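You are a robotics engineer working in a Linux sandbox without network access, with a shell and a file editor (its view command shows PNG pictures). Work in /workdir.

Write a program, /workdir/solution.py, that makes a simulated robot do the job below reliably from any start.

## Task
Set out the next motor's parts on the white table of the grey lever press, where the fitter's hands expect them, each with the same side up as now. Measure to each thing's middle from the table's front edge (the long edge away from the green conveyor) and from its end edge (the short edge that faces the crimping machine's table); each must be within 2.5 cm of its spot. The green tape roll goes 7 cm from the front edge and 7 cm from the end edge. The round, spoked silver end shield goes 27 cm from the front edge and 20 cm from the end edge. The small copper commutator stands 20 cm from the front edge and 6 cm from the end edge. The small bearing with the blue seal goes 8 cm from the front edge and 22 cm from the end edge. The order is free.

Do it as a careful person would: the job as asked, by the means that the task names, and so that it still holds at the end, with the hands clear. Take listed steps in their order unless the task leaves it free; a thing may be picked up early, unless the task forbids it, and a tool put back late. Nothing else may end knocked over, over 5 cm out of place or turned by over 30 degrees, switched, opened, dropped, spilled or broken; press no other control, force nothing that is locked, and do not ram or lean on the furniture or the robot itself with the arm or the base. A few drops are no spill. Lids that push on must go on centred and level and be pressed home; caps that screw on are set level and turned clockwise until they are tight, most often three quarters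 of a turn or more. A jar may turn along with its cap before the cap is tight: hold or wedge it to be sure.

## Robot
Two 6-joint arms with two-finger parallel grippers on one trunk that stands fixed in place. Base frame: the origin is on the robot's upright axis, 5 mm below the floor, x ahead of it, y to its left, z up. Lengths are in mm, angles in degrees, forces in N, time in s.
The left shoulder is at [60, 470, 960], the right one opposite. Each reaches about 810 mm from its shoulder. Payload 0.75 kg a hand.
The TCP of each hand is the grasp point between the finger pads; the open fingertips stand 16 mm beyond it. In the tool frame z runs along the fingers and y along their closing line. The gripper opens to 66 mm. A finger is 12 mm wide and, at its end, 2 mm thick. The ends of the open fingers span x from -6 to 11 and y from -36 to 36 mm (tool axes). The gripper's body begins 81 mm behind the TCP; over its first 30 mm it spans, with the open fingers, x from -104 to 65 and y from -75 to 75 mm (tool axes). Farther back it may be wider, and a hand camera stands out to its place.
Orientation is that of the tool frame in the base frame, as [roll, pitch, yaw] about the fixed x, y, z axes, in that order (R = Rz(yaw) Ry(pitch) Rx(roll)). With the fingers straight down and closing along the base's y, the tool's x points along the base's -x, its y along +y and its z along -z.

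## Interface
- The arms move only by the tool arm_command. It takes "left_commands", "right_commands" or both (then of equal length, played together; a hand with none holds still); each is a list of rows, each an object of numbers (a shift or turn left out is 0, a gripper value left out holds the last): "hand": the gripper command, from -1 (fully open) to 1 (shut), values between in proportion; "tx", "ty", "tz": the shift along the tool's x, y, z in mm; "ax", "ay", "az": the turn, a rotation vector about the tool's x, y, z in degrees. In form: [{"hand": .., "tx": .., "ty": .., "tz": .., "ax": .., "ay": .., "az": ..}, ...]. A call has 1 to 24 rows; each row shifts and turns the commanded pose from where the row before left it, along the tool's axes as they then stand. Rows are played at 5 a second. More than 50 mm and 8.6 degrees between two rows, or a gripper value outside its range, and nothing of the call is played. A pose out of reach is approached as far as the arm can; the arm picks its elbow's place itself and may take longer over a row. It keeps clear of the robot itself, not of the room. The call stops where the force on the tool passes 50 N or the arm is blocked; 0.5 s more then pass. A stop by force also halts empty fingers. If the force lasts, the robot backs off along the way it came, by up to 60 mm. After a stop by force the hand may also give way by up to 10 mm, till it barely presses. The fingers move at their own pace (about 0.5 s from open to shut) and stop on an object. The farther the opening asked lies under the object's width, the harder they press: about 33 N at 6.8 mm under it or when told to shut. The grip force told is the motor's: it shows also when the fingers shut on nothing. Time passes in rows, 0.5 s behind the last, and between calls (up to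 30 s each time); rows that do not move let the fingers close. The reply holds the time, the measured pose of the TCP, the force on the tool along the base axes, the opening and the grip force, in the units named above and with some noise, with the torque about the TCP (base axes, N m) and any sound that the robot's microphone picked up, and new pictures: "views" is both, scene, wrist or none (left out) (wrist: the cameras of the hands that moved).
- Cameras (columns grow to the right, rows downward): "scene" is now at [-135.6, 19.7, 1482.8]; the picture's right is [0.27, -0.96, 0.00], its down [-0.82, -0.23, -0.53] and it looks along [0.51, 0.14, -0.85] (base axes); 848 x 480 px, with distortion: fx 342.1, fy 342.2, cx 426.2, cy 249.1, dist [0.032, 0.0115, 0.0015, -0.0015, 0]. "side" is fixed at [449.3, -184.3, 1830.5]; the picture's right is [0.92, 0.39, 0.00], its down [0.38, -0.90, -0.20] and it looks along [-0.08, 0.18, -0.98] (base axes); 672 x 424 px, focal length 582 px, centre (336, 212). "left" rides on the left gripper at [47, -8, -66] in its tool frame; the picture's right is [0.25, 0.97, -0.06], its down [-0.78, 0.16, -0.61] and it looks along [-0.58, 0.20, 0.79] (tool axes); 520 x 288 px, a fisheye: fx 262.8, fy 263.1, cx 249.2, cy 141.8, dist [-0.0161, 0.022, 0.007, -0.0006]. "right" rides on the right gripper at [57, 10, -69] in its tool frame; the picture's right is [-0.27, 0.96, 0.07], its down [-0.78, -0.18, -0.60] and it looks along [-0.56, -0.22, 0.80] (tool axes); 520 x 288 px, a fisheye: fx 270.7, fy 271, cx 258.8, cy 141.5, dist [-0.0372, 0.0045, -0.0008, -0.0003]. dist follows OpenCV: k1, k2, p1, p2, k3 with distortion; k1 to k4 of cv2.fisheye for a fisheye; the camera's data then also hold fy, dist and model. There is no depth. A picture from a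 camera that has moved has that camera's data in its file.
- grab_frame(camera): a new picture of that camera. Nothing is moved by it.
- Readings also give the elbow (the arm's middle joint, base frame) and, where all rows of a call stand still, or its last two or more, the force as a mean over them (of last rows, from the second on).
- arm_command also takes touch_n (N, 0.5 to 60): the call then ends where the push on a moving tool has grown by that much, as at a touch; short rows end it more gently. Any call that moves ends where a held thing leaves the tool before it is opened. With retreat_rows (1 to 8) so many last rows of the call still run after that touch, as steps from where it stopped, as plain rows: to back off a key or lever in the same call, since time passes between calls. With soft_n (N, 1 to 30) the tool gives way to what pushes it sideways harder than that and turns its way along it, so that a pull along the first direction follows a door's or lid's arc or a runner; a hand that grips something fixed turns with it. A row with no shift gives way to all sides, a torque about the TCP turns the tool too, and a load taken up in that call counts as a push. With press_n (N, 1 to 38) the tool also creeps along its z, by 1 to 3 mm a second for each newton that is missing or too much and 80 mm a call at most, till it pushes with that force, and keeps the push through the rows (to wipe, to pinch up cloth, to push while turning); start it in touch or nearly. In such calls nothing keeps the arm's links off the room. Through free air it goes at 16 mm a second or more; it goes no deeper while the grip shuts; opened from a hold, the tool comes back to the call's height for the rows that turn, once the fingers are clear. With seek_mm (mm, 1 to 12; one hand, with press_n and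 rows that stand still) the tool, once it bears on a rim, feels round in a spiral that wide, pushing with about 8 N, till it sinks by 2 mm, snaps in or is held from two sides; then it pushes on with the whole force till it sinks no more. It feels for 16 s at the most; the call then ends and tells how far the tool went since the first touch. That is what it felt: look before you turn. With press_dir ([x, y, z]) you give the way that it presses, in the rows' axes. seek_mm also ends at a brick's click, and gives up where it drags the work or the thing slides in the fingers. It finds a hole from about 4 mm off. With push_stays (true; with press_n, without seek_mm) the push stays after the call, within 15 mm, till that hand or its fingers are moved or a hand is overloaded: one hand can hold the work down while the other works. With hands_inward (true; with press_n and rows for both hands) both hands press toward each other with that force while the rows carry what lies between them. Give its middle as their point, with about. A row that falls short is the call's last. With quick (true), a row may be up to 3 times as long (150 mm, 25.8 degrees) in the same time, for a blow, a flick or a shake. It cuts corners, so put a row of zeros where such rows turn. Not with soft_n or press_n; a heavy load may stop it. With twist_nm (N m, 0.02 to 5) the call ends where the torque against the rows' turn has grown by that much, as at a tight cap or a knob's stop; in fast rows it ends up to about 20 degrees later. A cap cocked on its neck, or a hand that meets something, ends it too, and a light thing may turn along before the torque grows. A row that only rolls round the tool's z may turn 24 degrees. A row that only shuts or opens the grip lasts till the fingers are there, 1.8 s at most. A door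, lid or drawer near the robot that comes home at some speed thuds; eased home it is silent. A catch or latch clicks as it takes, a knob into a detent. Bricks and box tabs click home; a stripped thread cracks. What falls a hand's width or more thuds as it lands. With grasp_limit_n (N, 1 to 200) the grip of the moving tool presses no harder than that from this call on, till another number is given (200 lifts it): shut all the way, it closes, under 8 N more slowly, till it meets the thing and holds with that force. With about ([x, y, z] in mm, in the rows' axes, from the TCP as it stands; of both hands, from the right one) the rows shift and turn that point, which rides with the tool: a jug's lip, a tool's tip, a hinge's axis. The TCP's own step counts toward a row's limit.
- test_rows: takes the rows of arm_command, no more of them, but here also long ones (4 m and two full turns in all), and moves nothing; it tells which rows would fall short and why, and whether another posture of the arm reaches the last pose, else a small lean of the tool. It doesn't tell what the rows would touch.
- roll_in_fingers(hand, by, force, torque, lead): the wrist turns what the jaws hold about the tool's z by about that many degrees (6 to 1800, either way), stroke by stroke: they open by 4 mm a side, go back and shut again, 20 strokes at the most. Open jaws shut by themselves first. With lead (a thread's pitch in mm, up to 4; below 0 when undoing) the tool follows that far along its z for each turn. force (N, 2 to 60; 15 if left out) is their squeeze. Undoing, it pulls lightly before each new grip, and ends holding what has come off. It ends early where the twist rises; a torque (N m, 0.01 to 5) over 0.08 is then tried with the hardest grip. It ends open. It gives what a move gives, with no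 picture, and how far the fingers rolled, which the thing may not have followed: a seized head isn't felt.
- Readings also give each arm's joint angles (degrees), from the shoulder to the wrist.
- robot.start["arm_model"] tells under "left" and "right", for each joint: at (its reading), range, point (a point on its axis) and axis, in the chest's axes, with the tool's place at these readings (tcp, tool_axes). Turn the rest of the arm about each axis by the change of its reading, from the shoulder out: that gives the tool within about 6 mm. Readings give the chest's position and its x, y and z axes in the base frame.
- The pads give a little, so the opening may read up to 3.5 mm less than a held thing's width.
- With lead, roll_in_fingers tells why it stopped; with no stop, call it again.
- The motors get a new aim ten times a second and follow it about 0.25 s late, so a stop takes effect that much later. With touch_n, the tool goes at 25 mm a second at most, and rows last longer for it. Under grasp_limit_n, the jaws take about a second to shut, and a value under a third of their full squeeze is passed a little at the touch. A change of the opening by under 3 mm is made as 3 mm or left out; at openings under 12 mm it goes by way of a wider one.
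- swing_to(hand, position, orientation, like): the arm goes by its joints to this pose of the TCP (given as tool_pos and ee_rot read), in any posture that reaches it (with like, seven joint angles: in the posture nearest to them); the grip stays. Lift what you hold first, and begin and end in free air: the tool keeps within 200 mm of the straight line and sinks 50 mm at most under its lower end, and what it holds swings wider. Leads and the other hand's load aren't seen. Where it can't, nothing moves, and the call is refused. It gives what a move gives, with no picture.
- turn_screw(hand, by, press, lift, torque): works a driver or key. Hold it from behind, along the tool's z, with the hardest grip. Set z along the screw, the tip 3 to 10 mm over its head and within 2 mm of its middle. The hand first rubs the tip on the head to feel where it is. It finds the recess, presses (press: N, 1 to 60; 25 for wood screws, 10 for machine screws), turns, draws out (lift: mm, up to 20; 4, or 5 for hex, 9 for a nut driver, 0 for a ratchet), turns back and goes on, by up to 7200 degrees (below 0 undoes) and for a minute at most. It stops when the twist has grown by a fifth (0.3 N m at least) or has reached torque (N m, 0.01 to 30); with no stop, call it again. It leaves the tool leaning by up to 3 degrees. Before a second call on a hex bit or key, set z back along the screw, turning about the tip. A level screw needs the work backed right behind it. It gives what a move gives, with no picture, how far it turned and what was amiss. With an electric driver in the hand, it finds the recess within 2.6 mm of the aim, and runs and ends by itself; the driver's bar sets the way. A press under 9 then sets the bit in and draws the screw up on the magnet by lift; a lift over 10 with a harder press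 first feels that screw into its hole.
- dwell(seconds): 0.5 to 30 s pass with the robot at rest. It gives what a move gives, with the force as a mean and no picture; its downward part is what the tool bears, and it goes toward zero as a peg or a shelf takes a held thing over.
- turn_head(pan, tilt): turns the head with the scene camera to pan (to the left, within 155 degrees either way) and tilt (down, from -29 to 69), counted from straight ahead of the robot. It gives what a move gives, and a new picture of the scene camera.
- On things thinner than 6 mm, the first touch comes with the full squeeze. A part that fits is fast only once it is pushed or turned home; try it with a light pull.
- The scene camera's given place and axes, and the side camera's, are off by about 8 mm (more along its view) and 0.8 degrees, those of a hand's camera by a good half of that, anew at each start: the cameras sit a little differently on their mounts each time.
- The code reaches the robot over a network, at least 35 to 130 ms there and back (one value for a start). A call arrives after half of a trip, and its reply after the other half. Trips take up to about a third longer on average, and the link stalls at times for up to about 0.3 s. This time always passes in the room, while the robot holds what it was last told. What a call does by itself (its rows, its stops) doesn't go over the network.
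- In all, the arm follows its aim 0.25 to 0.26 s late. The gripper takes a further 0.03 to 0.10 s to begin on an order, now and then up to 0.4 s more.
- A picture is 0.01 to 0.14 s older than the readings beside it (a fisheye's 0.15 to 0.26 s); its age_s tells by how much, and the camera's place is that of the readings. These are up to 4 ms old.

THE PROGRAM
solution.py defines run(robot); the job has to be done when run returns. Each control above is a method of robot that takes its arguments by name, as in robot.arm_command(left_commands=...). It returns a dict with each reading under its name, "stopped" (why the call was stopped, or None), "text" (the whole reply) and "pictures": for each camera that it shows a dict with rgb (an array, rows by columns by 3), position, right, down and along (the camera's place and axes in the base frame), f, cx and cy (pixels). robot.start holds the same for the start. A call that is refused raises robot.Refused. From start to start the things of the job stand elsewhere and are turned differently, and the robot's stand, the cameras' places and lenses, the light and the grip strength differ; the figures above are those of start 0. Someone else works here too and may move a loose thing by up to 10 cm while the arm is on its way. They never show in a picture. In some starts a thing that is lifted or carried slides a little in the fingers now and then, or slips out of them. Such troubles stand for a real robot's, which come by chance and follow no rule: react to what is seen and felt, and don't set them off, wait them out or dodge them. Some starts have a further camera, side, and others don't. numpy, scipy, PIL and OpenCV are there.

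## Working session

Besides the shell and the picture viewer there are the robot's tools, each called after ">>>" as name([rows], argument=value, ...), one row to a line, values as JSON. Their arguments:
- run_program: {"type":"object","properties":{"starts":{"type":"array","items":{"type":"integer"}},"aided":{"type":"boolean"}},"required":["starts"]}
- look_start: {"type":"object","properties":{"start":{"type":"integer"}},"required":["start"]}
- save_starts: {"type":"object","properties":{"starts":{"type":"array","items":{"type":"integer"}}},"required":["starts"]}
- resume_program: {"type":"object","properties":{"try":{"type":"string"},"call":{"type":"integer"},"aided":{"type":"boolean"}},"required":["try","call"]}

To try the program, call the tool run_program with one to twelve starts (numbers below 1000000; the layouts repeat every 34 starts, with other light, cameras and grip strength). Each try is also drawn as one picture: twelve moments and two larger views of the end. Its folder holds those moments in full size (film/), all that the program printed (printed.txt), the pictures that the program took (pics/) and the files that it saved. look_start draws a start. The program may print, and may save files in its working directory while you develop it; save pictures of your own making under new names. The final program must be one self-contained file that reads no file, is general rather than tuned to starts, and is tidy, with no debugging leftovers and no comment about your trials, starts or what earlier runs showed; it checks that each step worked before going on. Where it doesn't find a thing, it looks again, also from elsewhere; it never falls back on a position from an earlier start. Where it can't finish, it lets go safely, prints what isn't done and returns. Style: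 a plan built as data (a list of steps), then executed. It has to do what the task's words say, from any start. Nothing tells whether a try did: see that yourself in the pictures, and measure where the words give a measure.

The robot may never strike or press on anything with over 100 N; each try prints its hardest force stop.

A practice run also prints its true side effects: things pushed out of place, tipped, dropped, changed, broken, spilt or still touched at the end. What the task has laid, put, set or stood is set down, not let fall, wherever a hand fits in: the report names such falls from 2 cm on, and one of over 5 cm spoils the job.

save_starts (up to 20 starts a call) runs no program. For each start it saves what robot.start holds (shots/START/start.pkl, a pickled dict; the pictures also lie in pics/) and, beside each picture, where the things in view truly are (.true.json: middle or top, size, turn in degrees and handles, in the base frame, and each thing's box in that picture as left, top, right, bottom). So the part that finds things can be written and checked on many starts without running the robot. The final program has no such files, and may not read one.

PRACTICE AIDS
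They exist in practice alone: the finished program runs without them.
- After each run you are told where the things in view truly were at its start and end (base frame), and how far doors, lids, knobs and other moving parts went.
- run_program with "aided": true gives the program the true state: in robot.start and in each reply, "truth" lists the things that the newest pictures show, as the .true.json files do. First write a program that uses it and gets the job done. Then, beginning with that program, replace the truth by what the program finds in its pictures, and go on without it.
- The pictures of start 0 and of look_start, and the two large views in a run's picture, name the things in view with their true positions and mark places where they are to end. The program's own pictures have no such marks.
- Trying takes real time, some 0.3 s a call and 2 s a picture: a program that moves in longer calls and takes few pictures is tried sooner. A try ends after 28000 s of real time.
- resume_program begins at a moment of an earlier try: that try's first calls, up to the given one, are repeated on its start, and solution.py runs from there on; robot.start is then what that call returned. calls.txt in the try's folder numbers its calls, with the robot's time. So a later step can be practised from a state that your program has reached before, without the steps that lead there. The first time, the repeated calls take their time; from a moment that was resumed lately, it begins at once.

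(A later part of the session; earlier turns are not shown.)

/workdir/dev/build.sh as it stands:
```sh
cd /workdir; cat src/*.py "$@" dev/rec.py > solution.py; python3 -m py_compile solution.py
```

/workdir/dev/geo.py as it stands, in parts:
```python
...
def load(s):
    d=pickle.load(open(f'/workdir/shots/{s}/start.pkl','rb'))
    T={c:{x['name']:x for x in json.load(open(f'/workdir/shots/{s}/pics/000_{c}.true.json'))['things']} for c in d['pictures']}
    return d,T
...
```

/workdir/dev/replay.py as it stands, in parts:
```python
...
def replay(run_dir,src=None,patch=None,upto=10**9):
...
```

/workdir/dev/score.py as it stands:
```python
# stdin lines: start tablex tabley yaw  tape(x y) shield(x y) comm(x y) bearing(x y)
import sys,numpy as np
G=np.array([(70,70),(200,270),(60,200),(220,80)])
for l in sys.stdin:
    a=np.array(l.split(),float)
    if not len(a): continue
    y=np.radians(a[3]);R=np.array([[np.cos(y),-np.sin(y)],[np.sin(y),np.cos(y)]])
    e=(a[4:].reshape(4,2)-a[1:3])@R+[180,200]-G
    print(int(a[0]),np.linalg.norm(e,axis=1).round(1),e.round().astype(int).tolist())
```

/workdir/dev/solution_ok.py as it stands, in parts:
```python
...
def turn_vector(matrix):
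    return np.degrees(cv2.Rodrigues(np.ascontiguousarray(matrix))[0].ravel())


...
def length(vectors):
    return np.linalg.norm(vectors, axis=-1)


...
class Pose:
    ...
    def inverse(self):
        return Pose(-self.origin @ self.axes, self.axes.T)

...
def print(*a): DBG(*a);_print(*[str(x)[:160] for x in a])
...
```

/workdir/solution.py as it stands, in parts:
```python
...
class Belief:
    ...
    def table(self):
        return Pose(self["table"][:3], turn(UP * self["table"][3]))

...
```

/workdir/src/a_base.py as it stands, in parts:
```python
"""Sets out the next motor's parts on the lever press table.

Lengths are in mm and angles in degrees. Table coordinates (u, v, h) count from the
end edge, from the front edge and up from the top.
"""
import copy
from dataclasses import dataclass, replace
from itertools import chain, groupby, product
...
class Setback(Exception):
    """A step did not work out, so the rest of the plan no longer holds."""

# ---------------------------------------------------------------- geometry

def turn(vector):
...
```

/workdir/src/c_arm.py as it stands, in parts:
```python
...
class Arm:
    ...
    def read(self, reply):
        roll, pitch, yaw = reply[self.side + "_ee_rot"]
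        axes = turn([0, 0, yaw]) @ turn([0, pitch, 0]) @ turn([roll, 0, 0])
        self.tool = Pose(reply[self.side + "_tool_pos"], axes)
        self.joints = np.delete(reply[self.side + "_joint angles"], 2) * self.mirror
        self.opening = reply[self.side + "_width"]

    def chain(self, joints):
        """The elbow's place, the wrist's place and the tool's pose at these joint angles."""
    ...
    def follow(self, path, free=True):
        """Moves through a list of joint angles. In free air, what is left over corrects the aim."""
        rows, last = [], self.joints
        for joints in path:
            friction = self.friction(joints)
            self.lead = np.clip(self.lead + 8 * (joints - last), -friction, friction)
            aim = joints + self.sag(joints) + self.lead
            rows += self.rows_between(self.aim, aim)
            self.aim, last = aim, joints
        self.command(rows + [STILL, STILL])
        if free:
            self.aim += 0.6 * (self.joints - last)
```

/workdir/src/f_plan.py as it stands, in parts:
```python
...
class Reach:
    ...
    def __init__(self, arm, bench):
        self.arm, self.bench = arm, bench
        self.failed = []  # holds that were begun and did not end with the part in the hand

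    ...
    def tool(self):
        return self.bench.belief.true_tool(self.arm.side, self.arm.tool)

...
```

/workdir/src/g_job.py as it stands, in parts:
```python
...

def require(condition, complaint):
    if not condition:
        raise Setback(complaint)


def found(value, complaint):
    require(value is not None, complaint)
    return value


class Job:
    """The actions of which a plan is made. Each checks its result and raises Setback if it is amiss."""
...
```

>>> run_program(starts=[38,43,50])

```text
start 38: the program ran to its end; ended at 235 s after 128 calls; force stops 0; side effects: none; picture: runs/013_start38/film.png
truly, at the start (base frame, mm): insulating tape middle [462.0, 0.0, 800.0], turned -122.0 degrees; lever press table top [515.0, -16.0, 790.0], turned -50.0 degrees; shield with bearing middle [554.0, -154.0, 799.0], turned -140.0 degrees; copper commutator middle [446.0, -169.0, 800.0], turned -102.0 degrees; blue-sealed bearing middle [505.0, -61.0, 794.0], turned -90.0 degrees; press-fit bearing middle [554.0, -154.0, 814.0], slid to 0.0 (shut 0.0, open 9.0); lever press ram middle [705.0, -209.0, 1055.0], slid to -0.0 (shut 0.0, open 60.0)
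truly, at the end (base frame, mm): insulating tape middle [347.0, -15.0, 800.0], turned -132.0 degrees; lever press table top [515.0, -16.0, 790.0], turned -50.0 degrees; shield with bearing middle [586.0, 19.0, 799.0], turned -118.0 degrees; copper commutator middle [442.0, 81.0, 800.0], turned -100.0 degrees; blue-sealed bearing middle [454.0, -123.0, 794.0], turned -91.0 degrees
truly, parts that move: press-fit bearing slides from 0 (shut) to 9 (open) mm: 0 at the start, 0 to 0 on the way, 0 at the end; lever press ram slides from 0 (shut) to 60 (open) mm: -0 at the start, -0 to -0 on the way, -0 at the end
Planning anew: the tape roll is not where it should be

start 43: the program ran to its end; ended at 201 s after 109 calls; force stops 0; side effects: none; picture: runs/013_start43/film.png
truly, at the start (base frame, mm): insulating tape middle [481.0, 202.0, 795.0], turned 123.0 degrees; lever press table top [531.0, 104.0, 786.0], turned -38.0 degrees; shield with bearing middle [589.0, 2.0, 796.0], turned 51.0 degrees; copper commutator middle [499.0, -29.0, 797.0], turned -130.0 degrees; blue-sealed bearing middle [464.0, 110.0, 791.0], turned -165.0 degrees; press-fit bearing middle [589.0, 2.0, 810.0], slid to 0.0 (shut 0.0, open 9.0)
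truly, at the end (base frame, mm): insulating tape middle [364.0, 68.0, 795.0], turned 168.0 degrees; lever press table top [531.0, 104.0, 786.0], turned -38.0 degrees; shield with bearing middle [592.0, 149.0, 796.0], turned 46.0 degrees; copper commutator middle [441.0, 171.0, 797.0], turned -120.0 degrees; blue-sealed bearing middle [490.0, -15.0, 791.0], turned -163.0 degrees
truly, parts that move: press-fit bearing slides from 0 (shut) to 9 (open) mm: 0 at the start, 0 to 0 on the way, 0 at the end; lever press ram slides from 0 (shut) to 60 (open) mm: -0 at the start, -0 to -0 on the way, -0 at the end; lever press lever turns from 0 (shut) to 100 (open) degrees: -0 at the start, -0 to -0 on the way, -0 at the end

start 50: the program ran to its end; ended at 198 s after 112 calls; force stops 0; side effects: none; picture: runs/013_start50/film.png
truly, at the start (base frame, mm): insulating tape middle [538.0, 86.0, 799.0], turned 50.0 degrees; lever press table top [518.0, -59.0, 790.0], turned -49.0 degrees; shield with bearing middle [545.0, -174.0, 800.0], turned 130.0 degrees; copper commutator middle [438.0, -90.0, 801.0], turned 5.0 degrees; blue-sealed bearing middle [462.0, -30.0, 795.0], turned 102.0 degrees; press-fit bearing middle [545.0, -174.0, 814.0], slid to 0.0 (shut 0.0, open 9.0); lever press ram middle [711.0, -250.0, 1055.0], slid to -0.0 (shut 0.0, open 60.0)
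truly, at the end (base frame, mm): insulating tape middle [361.0, -60.0, 799.0], turned 28.0 degrees; lever press table top [518.0, -59.0, 790.0], turned -49.0 degrees; shield with bearing middle [590.0, -28.0, 800.0], turned 140.0 degrees; copper commutator middle [445.0, 30.0, 801.0], turned 27.0 degrees; blue-sealed bearing middle [459.0, -168.0, 795.0], turned 111.0 degrees
truly, parts that move: press-fit bearing slides from 0 (shut) to 9 (open) mm: 0 at the start, 0 to 0 on the way, 0 at the end; lever press ram slides from 0 (shut) to 60 (open) mm: -0 at the start, -0 to -0 on the way, -0 at the end
```

```bash
cd /workdir && sh dev/build.sh; grep -h "take\|put off\|PLAN" runs/013_*/dbg.txt | cut -c1-130; tail -qn5 runs/013_*/dbg.txt
```

```text
[16] PLAN [('r', 't', [70.0, 70.0]), ('r', 'c', [60.0, 200.0]), ('r', 'e', [200.0, 270.0]), ('r', 'b', [220.0, 80.0])] 1.7
[30] PLAN [('l', 't', [70.0, 70.0]), ('r', 'c', [60.0, 200.0]), ('r', 'e', [200.0, 270.0]), ('r', 'b', [220.0, 80.0])] 1.6
[43] take left tape roll [152.3 228.9] tilt 42 tw 8 15 miss [1.5 0.5 5.9]
[56]   put off by [ 0.6 -1.1]
[65] take right commutator [251.9  45.7] tilt 46 tw 40 25 miss [ 0.4 -0.5  0.9]
[79]   put off by [-2.1  0.3]
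[87] take right end shield [309.3 137.6] tilt 46 tw 15 25 miss [-0.6  0.9  0. ]
[100]   put off by [-2.   1.8]
[108] take right blue-sealed bearing [207.  160.4] tilt 46 tw 40 40 miss [0.3 0.2 2.8]
[120]   put off by [1.3 1.4]
[128] PLAN [] 0.0
[13] PLAN [('l', 't', [70.0, 70.0]), ('l', 'c', [60.0, 200.0]), ('l', 'e', [200.0, 270.0]), ('l', 'b', [220.0, 80.0])] 1.7
[25] take left tape roll [ 79.2 244.1] tilt 46 tw 240 300 miss [-1.8  1.7  5.7]
[37]   put off by [ 0.6 -3. ]
[47] take left commutator [235.7  74.3] tilt 42 tw 40 40 miss [ 0.8 -0.5  2. ]
[59]   put off by [ 5.8 -4.7]
[68] take left end shield [286.8 154.3] tilt 46 tw 335 320 miss [1.4 1.5 2.7]
[81]   put off by [-0.3  2.7]
[89] take left blue-sealed bearing [122. 161.] tilt 30 tw 335 345 miss [-0.  -1.   1.9]
[101]   put off by [-0.8 -0. ]
[109] PLAN [] 0.0
[13] PLAN [('l', 't', [70.0, 70.0]), ('r', 'c', [60.0, 200.0]), ('r', 'e', [200.0, 270.0]), ('r', 'b', [220.0, 80.0])] 1.7
[26] take left tape roll [ 81.8 305.2] tilt 46 tw 15 15 miss [ 0.2 -0.3  3. ]
[38]   put off by [5.3 6.4]
[52] take right commutator [148.5 116.4] tilt 46 tw 25 40 miss [ 1.8 -1.6  2.5]
[64]   put off by [ 3.1 -0.1]
[72] take right end shield [283.8 141.4] tilt 46 tw 25 25 miss [-0.4 -0.2 -0.2]
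[84]   put off by [1.2 3.1]
[92] take right blue-sealed bearing [119.9 173.6] tilt 46 tw 40 60 miss [ 0.7 -1.6  2. ]
[104]   put off by [1.7 1.7]
[112] PLAN [] 0.0
[124]    see scene t[69.8 69. ]x1.053 e[197.7 273.8]x0.997 T [249.5  -5.2 788.8 -50. ]
[125]    see side t[69.8 69. ]x1.053 e[197.9 273.9]x0.997 T [249.4  -5.1 788.8 -49.9]
[127]    see left c[ 58.  204.4]x0.956 e[198.  273.8]x0.996 b[221.1  81. ]x1.001 T [249.3  -5.2 788.8 -49.9] err [ 1.  -0.9 -1.1  0.9  0.  -0.1] m [-1.5  0.6 -0.9]
[128] PLAN [] 0.0
[128] cpu 19
[105]    see scene t[70.3 66.9]x0.988 e[199.4 272.4]x1.001 T [267.6  59.8 784.6 -38.2]
[106]    see side t[70.1 66.8]x0.987 e[199.4 272.2]x1.000 T [267.7  59.7 784.6 -38.2]
[108]    see left c[ 66.9 195.9]x1.072 e[199.6 272.2]x1.001 b[220.9  79.8]x1.003 T [267.5  59.7 784.4 -38.2] err [-1.3  0.  -0.2  0.6 -1.1  0.8] m [ 1.8 -0.1 -3.2]
[109] PLAN [] 0.0
[109] cpu 14
[108]    see scene t[75.8 77.6]x0.982 e[201.8 272.3]x0.997 T [250.6 -55.5 791.  -49.4]
[109]    see side t[75.9 77.7]x0.982 e[201.9 272.3]x0.997 T [250.5 -55.5 791.  -49.4]
[111]    see left c[ 64.1 201.8]x1.012 b[222.5  82.6]x1.002 T [250.6 -55.4 790.8 -49.4] err [ 3.5  6.1  1.4 -4.4 -0.6 -7.1] m [ 4.9  1.8 -2.8]
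[112] PLAN [] 0.0
[112] cpu 15
```

```bash
cd /workdir && cat > dev/t16.py <<'E'
import sys,glob,builtins,numpy as np,io,contextlib
sys.path.insert(0,'dev');from replay import replay
builtins.RES=[]
def patch(c):
    a="        if free:\n";assert a in c
    return c.replace(a,a+"            m=self.chain(last)[2].inverse()@self.tool;RES.append((length(m.origin),length(turn_vector(m.axes)),abs(self.joints-last).max()))\n")
for d in sorted(glob.glob('runs/01[23]*'))[int(sys.argv[1])::2]:
    with contextlib.redirect_stdout(io.StringIO()): replay(d[5:],patch=patch)
A=np.array(RES);print(len(A),np.percentile(A,[50,99,100],axis=0).round(1).tolist())
E
export OMP_NUM_THREADS=1 OPENBLAS_NUM_THREADS=1; python3 dev/t16.py 0 & python3 dev/t16.py 1; wait; python3 -m pyflakes --version; cat src/*.py | awk 'length>120{print NR": "length}'
```

```text
368 [[1.8, 0.3, 0.4], [8.1, 0.9, 2.4], [14.4, 1.4, 9.2]]
440 [[2.0, 0.3, 0.4], [9.9, 1.1, 2.0], [12.9, 1.5, 5.3]]
python3.13: No module named pyflakes
```

```bash
cd /workdir && python3 - <<'E'
def sub(f,a,b):
    s=open(f).read(); assert s.count(a)==1,(f,a,s.count(a)); open(f,'w').write(s.replace(a,b))
blk='''def require(condition, complaint):
    if not condition:
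        raise Setback(complaint)


def found(value, complaint):
    require(value is not None, complaint)
    return value


'''
sub('src/g_job.py',blk,'')
sub('src/a_base.py',"# ---------------------------------------------------------------- geometry\n",blk+"# ---------------------------------------------------------------- geometry\n")
sub('src/c_arm.py',"            self.aim += 0.6 * (self.joints - last)\n","""            self.aim += 0.6 * (self.joints - last)
            require(length(self.tool.origin - self.chain(last)[2].origin) < 30, f"the {self.side} arm did not arrive")
""")
sub('src/a_base.py','''"""Sets out the next motor's parts on the lever press table.

''','''"""Sets out the next motor's parts on the lever press table.

The robot looks round, builds a list of steps from what it sees and works through it.
When a step fails its check, the hands let go and a new list is built. The job ends
with a look round that leaves nothing to do.

''')
sub('src/f_plan.py',"  # holds that were begun and did not end with the part in the hand","  # holds in which a pick came to nothing")
E
cat src/*.py > solution.py; python3 - <<'E'
import ast,re,collections
s=open('/workdir/solution.py').read();t=ast.parse(s)
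c=collections.Counter(re.findall(r'[A-Za-z_]\w*',s))
names={n.name for n in ast.walk(t) if isinstance(n,(ast.FunctionDef,ast.ClassDef,ast.alias))}|{n.id for n in ast.walk(t) if isinstance(n,ast.Name) and isinstance(n.ctx,ast.Store)}|{n.attr for n in ast.walk(t) if isinstance(n,ast.Attribute) and isinstance(n.ctx,ast.Store)}
print('used once:',[n for n in names if c[n]==1]);print([i for i,l in enumerate(s.split('\n'),1) if len(l)>120], len(s.split('\n')))
E
grep -n "DBG\|open(\|pickle\|truth\|global" solution.py; grep -n "#" solution.py | grep -v -- "-----" | sed 's/.*#/#/' | tr '\n' ' '
```

```text
used once: ['run', '__getitem__', 'numpy', '__matmul__']
[] 1198
# (u, v) where it is to stand # how much the size differs between specimens # inner radius of the coloured ring # (depth under the top, radius) of what is coloured # from the part's axis to the middle of the grip # the heights between which the fingers hold it # of the fingers on their way down # of the fingers, from upright # of a usual bench; only where the search for the table begins # What stands on the table, as boxes in table coordinates. # the press's foot, # column, # head, # ram # and lever # the frame's post, # rail # and overhead bar # The robot's trunk and the feet of its arms, as boxes in the base frame. # the middle of the part's top in the camera's frame, at nominal size # correlation between the picture and the part's shape # share of the part's top in free view # shut fingers that read less than this hold nothing # middle of the fingers' ends, tool frame # The gripper's body as balls (x, y, z, radius) in the tool frame. # a straight wrist is singular # a stretched arm's drag reads as a large force # Edges of a finger that its hand's camera sees in outline; y counts from the pad. # of a hand's readings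 in any posture # and what changes with the posture # parts whose place is known # hands whose camera has been measured against their fingers # of the two edges from which spots count, those that a hand has seen # lift of the hand for the first look at a part # of a carried part over whatever is beneath it # any flatter, and the gripper's body would meet the table # from the arm's own bearing # which wall of a ring # of the fingers over their usual height on the part # holds in which a pick came to nothing # of planning and working # after these, only to let go and to clear the hands # hand -> the hold in which it is about to take a part up # hand -> the holds in which it took its part up and is to set it down # the second time makes up for what the load pulls the arm down 
```

>>> run_program(starts=[20,21,22,23,24,25,26])

```text
start 20: the program ran to its end; ended at 175 s after 105 calls; force stops 0; side effects: none; picture: runs/014_start20/film.png
truly, at the start (base frame, mm): insulating tape middle [253.0, 441.0, 797.0], turned -100.0 degrees; lever press table top [396.0, 398.0, 788.0], turned -2.0 degrees; shield with bearing middle [430.0, 314.0, 798.0], turned 88.0 degrees; copper commutator middle [371.0, 226.0, 799.0], turned -77.0 degrees; blue-sealed bearing middle [337.0, 367.0, 793.0], turned 133.0 degrees; press-fit bearing middle [430.0, 314.0, 812.0], slid to 0.0 (shut 0.0, open 9.0); lever press ram middle [666.0, 411.0, 1053.0], slid to -0.0 (shut 0.0, open 60.0)
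truly, at the end (base frame, mm): insulating tape middle [284.0, 269.0, 797.0], turned -117.0 degrees; lever press table top [396.0, 398.0, 788.0], turned -2.0 degrees; shield with bearing middle [421.0, 465.0, 798.0], turned 112.0 degrees; copper commutator middle [278.0, 402.0, 799.0], turned -147.0 degrees; blue-sealed bearing middle [433.0, 277.0, 793.0], turned 127.0 degrees; press-fit bearing middle [421.0, 465.0, 812.0], slid to 0.0 (shut 0.0, open 9.0); lever press ram middle [666.0, 411.0, 1053.0], slid to -0.0 (shut 0.0, open 60.0)
truly, parts that move: press-fit bearing slides from 0 (shut) to 9 (open) mm: 0 at the start, 0 to 0 on the way, 0 at the end; lever press ram slides from 0 (shut) to 60 (open) mm: -0 at the start, -0 to -0 on the way, -0 at the end
Planning anew: the tape roll is not where it should be

start 21: the program ran to its end; ended at 162 s after 95 calls; force stops 0; side effects: none; picture: runs/014_start21/film.png
truly, at the start (base frame, mm): insulating tape middle [308.0, 452.0, 788.0], turned 97.0 degrees; lever press table top [389.0, 387.0, 779.0], turned -6.0 degrees; shield with bearing middle [499.0, 297.0, 789.0], turned -95.0 degrees; copper commutator middle [382.0, 286.0, 789.0], turned -63.0 degrees; blue-sealed bearing middle [416.0, 355.0, 784.0], turned 153.0 degrees; press-fit bearing middle [499.0, 297.0, 803.0], slid to 0.0 (shut 0.0, open 9.0); lever press ram middle [660.0, 381.0, 1044.0], slid to -0.0 (shut 0.0, open 60.0)
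truly, at the end (base frame, mm): insulating tape middle [267.0, 268.0, 788.0], turned 91.0 degrees; lever press table top [389.0, 387.0, 779.0], turned -6.0 degrees; shield with bearing middle [416.0, 455.0, 789.0], turned -72.0 degrees; copper commutator middle [272.0, 403.0, 789.0], turned -52.0 degrees; blue-sealed bearing middle [416.0, 265.0, 784.0], turned 138.0 degrees; press-fit bearing middle [416.0, 455.0, 803.0], slid to 0.0 (shut 0.0, open 9.0); lever press ram middle [660.0, 381.0, 1044.0], slid to -0.0 (shut 0.0, open 60.0)
truly, parts that move: press-fit bearing slides from 0 (shut) to 9 (open) mm: 0 at the start, 0 to 0 on the way, 0 at the end; lever press ram slides from 0 (shut) to 60 (open) mm: -0 at the start, -0 to -0 on the way, -0 at the end; lever press lever turns from 0 (shut) to 100 (open) degrees: -0 at the start, -0 to -0 on the way, -0 at the end

start 22: the program ran to its end; ended at 160 s after 95 calls; force stops 0; side effects: none; picture: runs/014_start22/film.png
truly, at the start (base frame, mm): insulating tape middle [421.0, 552.0, 798.0], turned -31.0 degrees; lever press table top [397.0, 396.0, 789.0], turned -2.0 degrees; shield with bearing middle [446.0, 363.0, 799.0], turned -92.0 degrees; copper commutator middle [491.0, 275.0, 799.0], turned -3.0 degrees; blue-sealed bearing middle [337.0, 387.0, 794.0], turned 14.0 degrees; press-fit bearing middle [446.0, 363.0, 813.0], slid to 0.0 (shut 0.0, open 9.0); lever press ram middle [668.0, 409.0, 1054.0], slid to -0.0 (shut 0.0, open 60.0)
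truly, at the end (base frame, mm): insulating tape middle [279.0, 269.0, 798.0], turned -24.0 degrees; lever press table top [397.0, 396.0, 789.0], turned -2.0 degrees; shield with bearing middle [420.0, 470.0, 799.0], turned -78.0 degrees; copper commutator middle [277.0, 407.0, 799.0], turned 27.0 degrees; blue-sealed bearing middle [434.0, 271.0, 794.0], turned 8.0 degrees; press-fit bearing middle [420.0, 470.0, 813.0], slid to 0.0 (shut 0.0, open 9.0); lever press ram middle [668.0, 409.0, 1054.0], slid to -0.0 (shut 0.0, open 60.0)
truly, parts that move: press-fit bearing slides from 0 (shut) to 9 (open) mm: 0 at the start, 0 to 0 on the way, 0 at the end; lever press ram slides from 0 (shut) to 60 (open) mm: -0 at the start, -0 to -0 on the way, -0 at the end

start 23: the program ran to its end; ended at 161 s after 97 calls; force stops 0; side effects: none; picture: runs/014_start23/film.png
truly, at the start (base frame, mm): insulating tape middle [503.0, -345.0, 786.0], turned -2.0 degrees; lever press table top [387.0, -339.0, 777.0], turned -91.0 degrees; shield with bearing middle [326.0, -459.0, 787.0], turned 179.0 degrees; copper commutator middle [280.0, -345.0, 788.0], turned -8.0 degrees; blue-sealed bearing middle [371.0, -328.0, 782.0], turned 74.0 degrees; lever press ram middle [404.0, -609.0, 1042.0], slid to -0.0 (shut 0.0, open 60.0); press-fit bearing middle [326.0, -459.0, 801.0], slid to 0.0 (shut 0.0, open 9.0); lever press lever middle [490.0, -675.0, 1245.0], turned to -0.0 degrees (shut 0.0, open 100.0)
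truly, at the end (base frame, mm): insulating tape middle [266.0, -226.0, 786.0], turned 0.0 degrees; lever press table top [387.0, -339.0, 777.0], turned -91.0 degrees; shield with bearing middle [462.0, -361.0, 787.0], turned -167.0 degrees; copper commutator middle [394.0, -217.0, 788.0], turned -29.0 degrees; blue-sealed bearing middle [270.0, -379.0, 782.0], turned 99.0 degrees; lever press ram middle [404.0, -609.0, 1042.0], slid to -0.0 (shut 0.0, open 60.0); press-fit bearing middle [462.0, -361.0, 801.0], slid to 0.0 (shut 0.0, open 9.0); lever press lever middle [490.0, -675.0, 1245.0], turned to -0.0 degrees (shut 0.0, open 100.0)
truly, parts that move: lever press ram slides from 0 (shut) to 60 (open) mm: -0 at the start, -0 to -0 on the way, -0 at the end; press-fit bearing slides from 0 (shut) to 9 (open) mm: 0 at the start, 0 to 0 on the way, 0 at the end; lever press lever turns from 0 (shut) to 100 (open) degrees: -0 at the start, -0 to -0 on the way, -0 at the end

start 24: the program ran to its end; ended at 184 s after 104 calls; force stops 0; side effects: none; picture: runs/014_start24/film.png
truly, at the start (base frame, mm): insulating tape middle [607.0, -314.0, 791.0], turned -103.0 degrees; lever press table top [453.0, -302.0, 782.0], turned -85.0 degrees; shield with bearing middle [421.0, -441.0, 792.0], turned -172.0 degrees; copper commutator middle [297.0, -341.0, 792.0], turned -155.0 degrees; blue-sealed bearing middle [418.0, -259.0, 787.0], turned -101.0 degrees; press-fit bearing middle [421.0, -441.0, 807.0], slid to 0.0 (shut 0.0, open 9.0); lever press ram middle [498.0, -569.0, 1048.0], slid to -0.0 (shut 0.0, open 60.0); lever press lever middle [592.0, -625.0, 1250.0], turned to -0.0 degrees (shut 0.0, open 100.0)
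truly, at the end (base frame, mm): insulating tape middle [315.0, -197.0, 791.0], turned -104.0 degrees; lever press table top [453.0, -302.0, 782.0], turned -85.0 degrees; shield with bearing middle [528.0, -317.0, 792.0], turned -170.0 degrees; copper commutator middle [449.0, -181.0, 792.0], turned -148.0 degrees; blue-sealed bearing middle [340.0, -355.0, 787.0], turned -111.0 degrees; lever press ram middle [498.0, -569.0, 1048.0], slid to -0.0 (shut 0.0, open 60.0); press-fit bearing middle [528.0, -317.0, 807.0], slid to 0.0 (shut 0.0, open 9.0); lever press lever middle [592.0, -625.0, 1250.0], turned to -0.0 degrees (shut 0.0, open 100.0)
truly, parts that move: press-fit bearing slides from 0 (shut) to 9 (open) mm: 0 at the start, 0 to 0 on the way, 0 at the end; lever press ram slides from 0 (shut) to 60 (open) mm: -0 at the start, -0 to -0 on the way, -0 at the end; lever press lever turns from 0 (shut) to 100 (open) degrees: -0 at the start, -0 to -0 on the way, -0 at the end
Planning anew: the end shield is not where it should be

start 25: the program ran to its end; ended at 269 s after 143 calls; force stops 0; side effects: none; picture: runs/014_start25/film.png
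truly, at the start (base frame, mm): insulating tape middle [578.0, 188.0, 798.0], turned 49.0 degrees; lever press table top [559.0, 78.0, 788.0], turned -40.0 degrees; shield with bearing middle [564.0, -48.0, 798.0], turned -73.0 degrees; copper commutator middle [421.0, -32.0, 798.0], turned -124.0 degrees; blue-sealed bearing middle [438.0, 118.0, 793.0], turned -158.0 degrees; press-fit bearing middle [564.0, -48.0, 813.0], slid to 0.0 (shut 0.0, open 9.0)
truly, at the end (base frame, mm): insulating tape middle [393.0, 49.0, 798.0], turned 46.0 degrees; lever press table top [559.0, 78.0, 788.0], turned -40.0 degrees; shield with bearing middle [619.0, 119.0, 798.0], turned -62.0 degrees; copper commutator middle [468.0, 149.0, 798.0], turned -176.0 degrees; blue-sealed bearing middle [515.0, -39.0, 793.0], turned -82.0 degrees
truly, parts that move: press-fit bearing slides from 0 (shut) to 9 (open) mm: 0 at the start, 0 to 0 on the way, 0 at the end; lever press ram slides from 0 (shut) to 60 (open) mm: -0 at the start, -0 to -0 on the way, -0 at the end; lever press lever turns from 0 (shut) to 100 (open) degrees: -0 at the start, -0 to -0 on the way, -0 at the end
Planning anew: the right arm stopped: stopped in row 6 (right hand): the held thing left the tool; the commanded pose is now the measured one
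Planning anew: the right arm stopped: stopped in row 9 (right hand): the held thing left the tool; the commanded pose is now the measured one

start 26: the program ran to its end; ended at 201 s after 110 calls; force stops 0; side effects: none; picture: runs/014_start26/film.png
truly, at the start (base frame, mm): insulating tape middle [619.0, 115.0, 783.0], turned -17.0 degrees; lever press table top [550.0, 24.0, 774.0], turned -48.0 degrees; shield with bearing middle [584.0, -13.0, 784.0], turned -138.0 degrees; copper commutator middle [448.0, -28.0, 785.0], turned -75.0 degrees; blue-sealed bearing middle [529.0, 91.0, 779.0], turned 20.0 degrees; press-fit bearing middle [584.0, -13.0, 798.0], slid to 0.0 (shut 0.0, open 9.0); lever press ram middle [747.0, -162.0, 1039.0], slid to -0.0 (shut 0.0, open 60.0)
truly, at the end (base frame, mm): insulating tape middle [714.0, 82.0, 783.0], turned -13.0 degrees; lever press table top [550.0, 24.0, 774.0], turned -48.0 degrees; shield with bearing middle [624.0, 58.0, 784.0], turned -139.0 degrees; copper commutator middle [478.0, 114.0, 785.0], turned -64.0 degrees; blue-sealed bearing middle [492.0, -83.0, 779.0], turned -14.0 degrees
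truly, parts that move: press-fit bearing slides from 0 (shut) to 9 (open) mm: 0 at the start, 0 to 0 on the way, 0 at the end; lever press ram slides from 0 (shut) to 60 (open) mm: -0 at the start, -0 to -0 on the way, -0 at the end; lever press lever turns from 0 (shut) to 100 (open) degrees: -0 at the start, -0 to -0 on the way, -0 at the end
Planning anew: the tape roll is not in sight
Not done: the tape roll is 335 mm from its spot.
```

View /workdir/runs/014_start26/film.png

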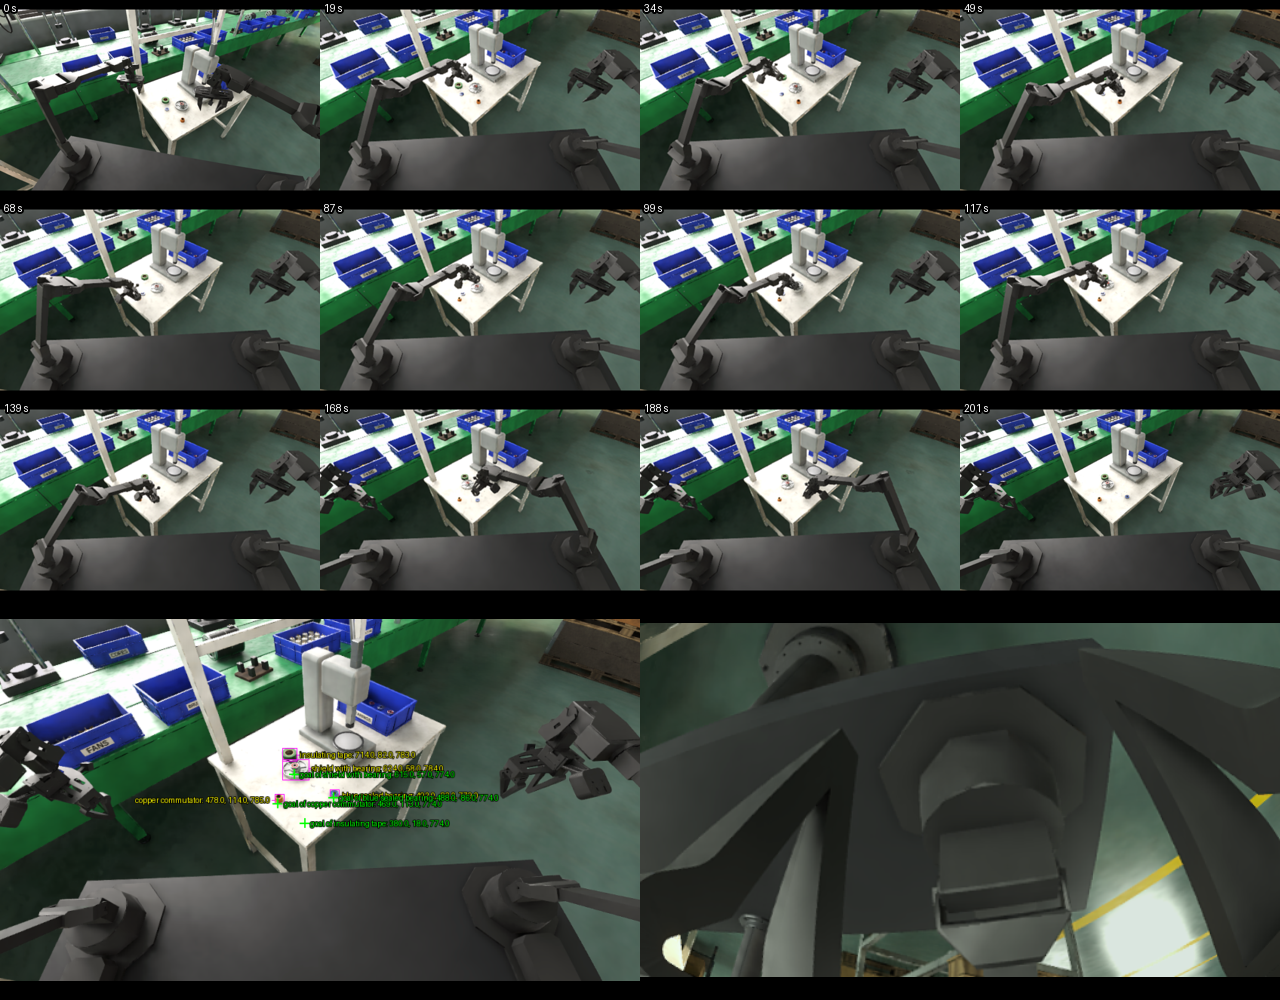

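```bash
cd /workdir && cp solution.py dev/solution_014.py && python3 dev/score.py <<'E' | cut -d']' -f1
20 396 398 -2 284 269 421 465 278 402 433 277
21 389 387 -6 267 268 416 455 272 403 416 265
22 397 396 -2 279 269 420 470 277 407 434 271
23 387 -339 -91 266 -226 462 -361 394 -217 270 -379
24 453 -302 -85 315 -197 528 -317 449 -181 340 -355
25 559 78 -40 393 49 619 119 468 149 515 -39
26 550 24 -48 714 82 624 58 478 114 492 -83
E
python3 - <<'E'
import pickle
d=pickle.load(open('/workdir/shots/0/start.pkl','rb'))
print(d['arm_model']['left']['range'])
E
```

```text
20 [3.8 3.4 1.9 1.3
21 [1.6 0.5 4.2 1.5
22 [3.6 4.8 6.8 3.9
23 [7.1 5.4 5.3 4.2
24 [6.8 3.7 6.6 4.1
25 [1.8 0.4 6.2 2.6
26 [340.1   8.8   8.3   5.3
[[-175.0, 175.0], [-104.0, 70.0], [0.0, 0.0], [2.0, 178.0], [-175.0, 175.0], [-105.0, 126.0], [-175.0, 175.0]]
```

```bash
cd /workdir && python3 - <<'E'
import pickle,cv2,re,numpy as np
ims=[]
for r in ('013_start50','012_start3412','013_start43'):
    T=open(f'runs/{r}/dbg.txt').read();i=int(re.search(r'\[(\d+)\] take \w+ end shield',T)[1])-3
    L=pickle.load(open(f'runs/{r}/log.pkl','rb'));p=list(L[i][2]['pictures'].values())[0]['rgb']
    ims.append(cv2.resize(p[:250,130:400,::-1],None,fx=1.5,fy=1.5,interpolation=cv2.INTER_CUBIC))
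cv2.imwrite('dev/m1.png',np.hstack(ims))
E
```

```text
(no output)
```

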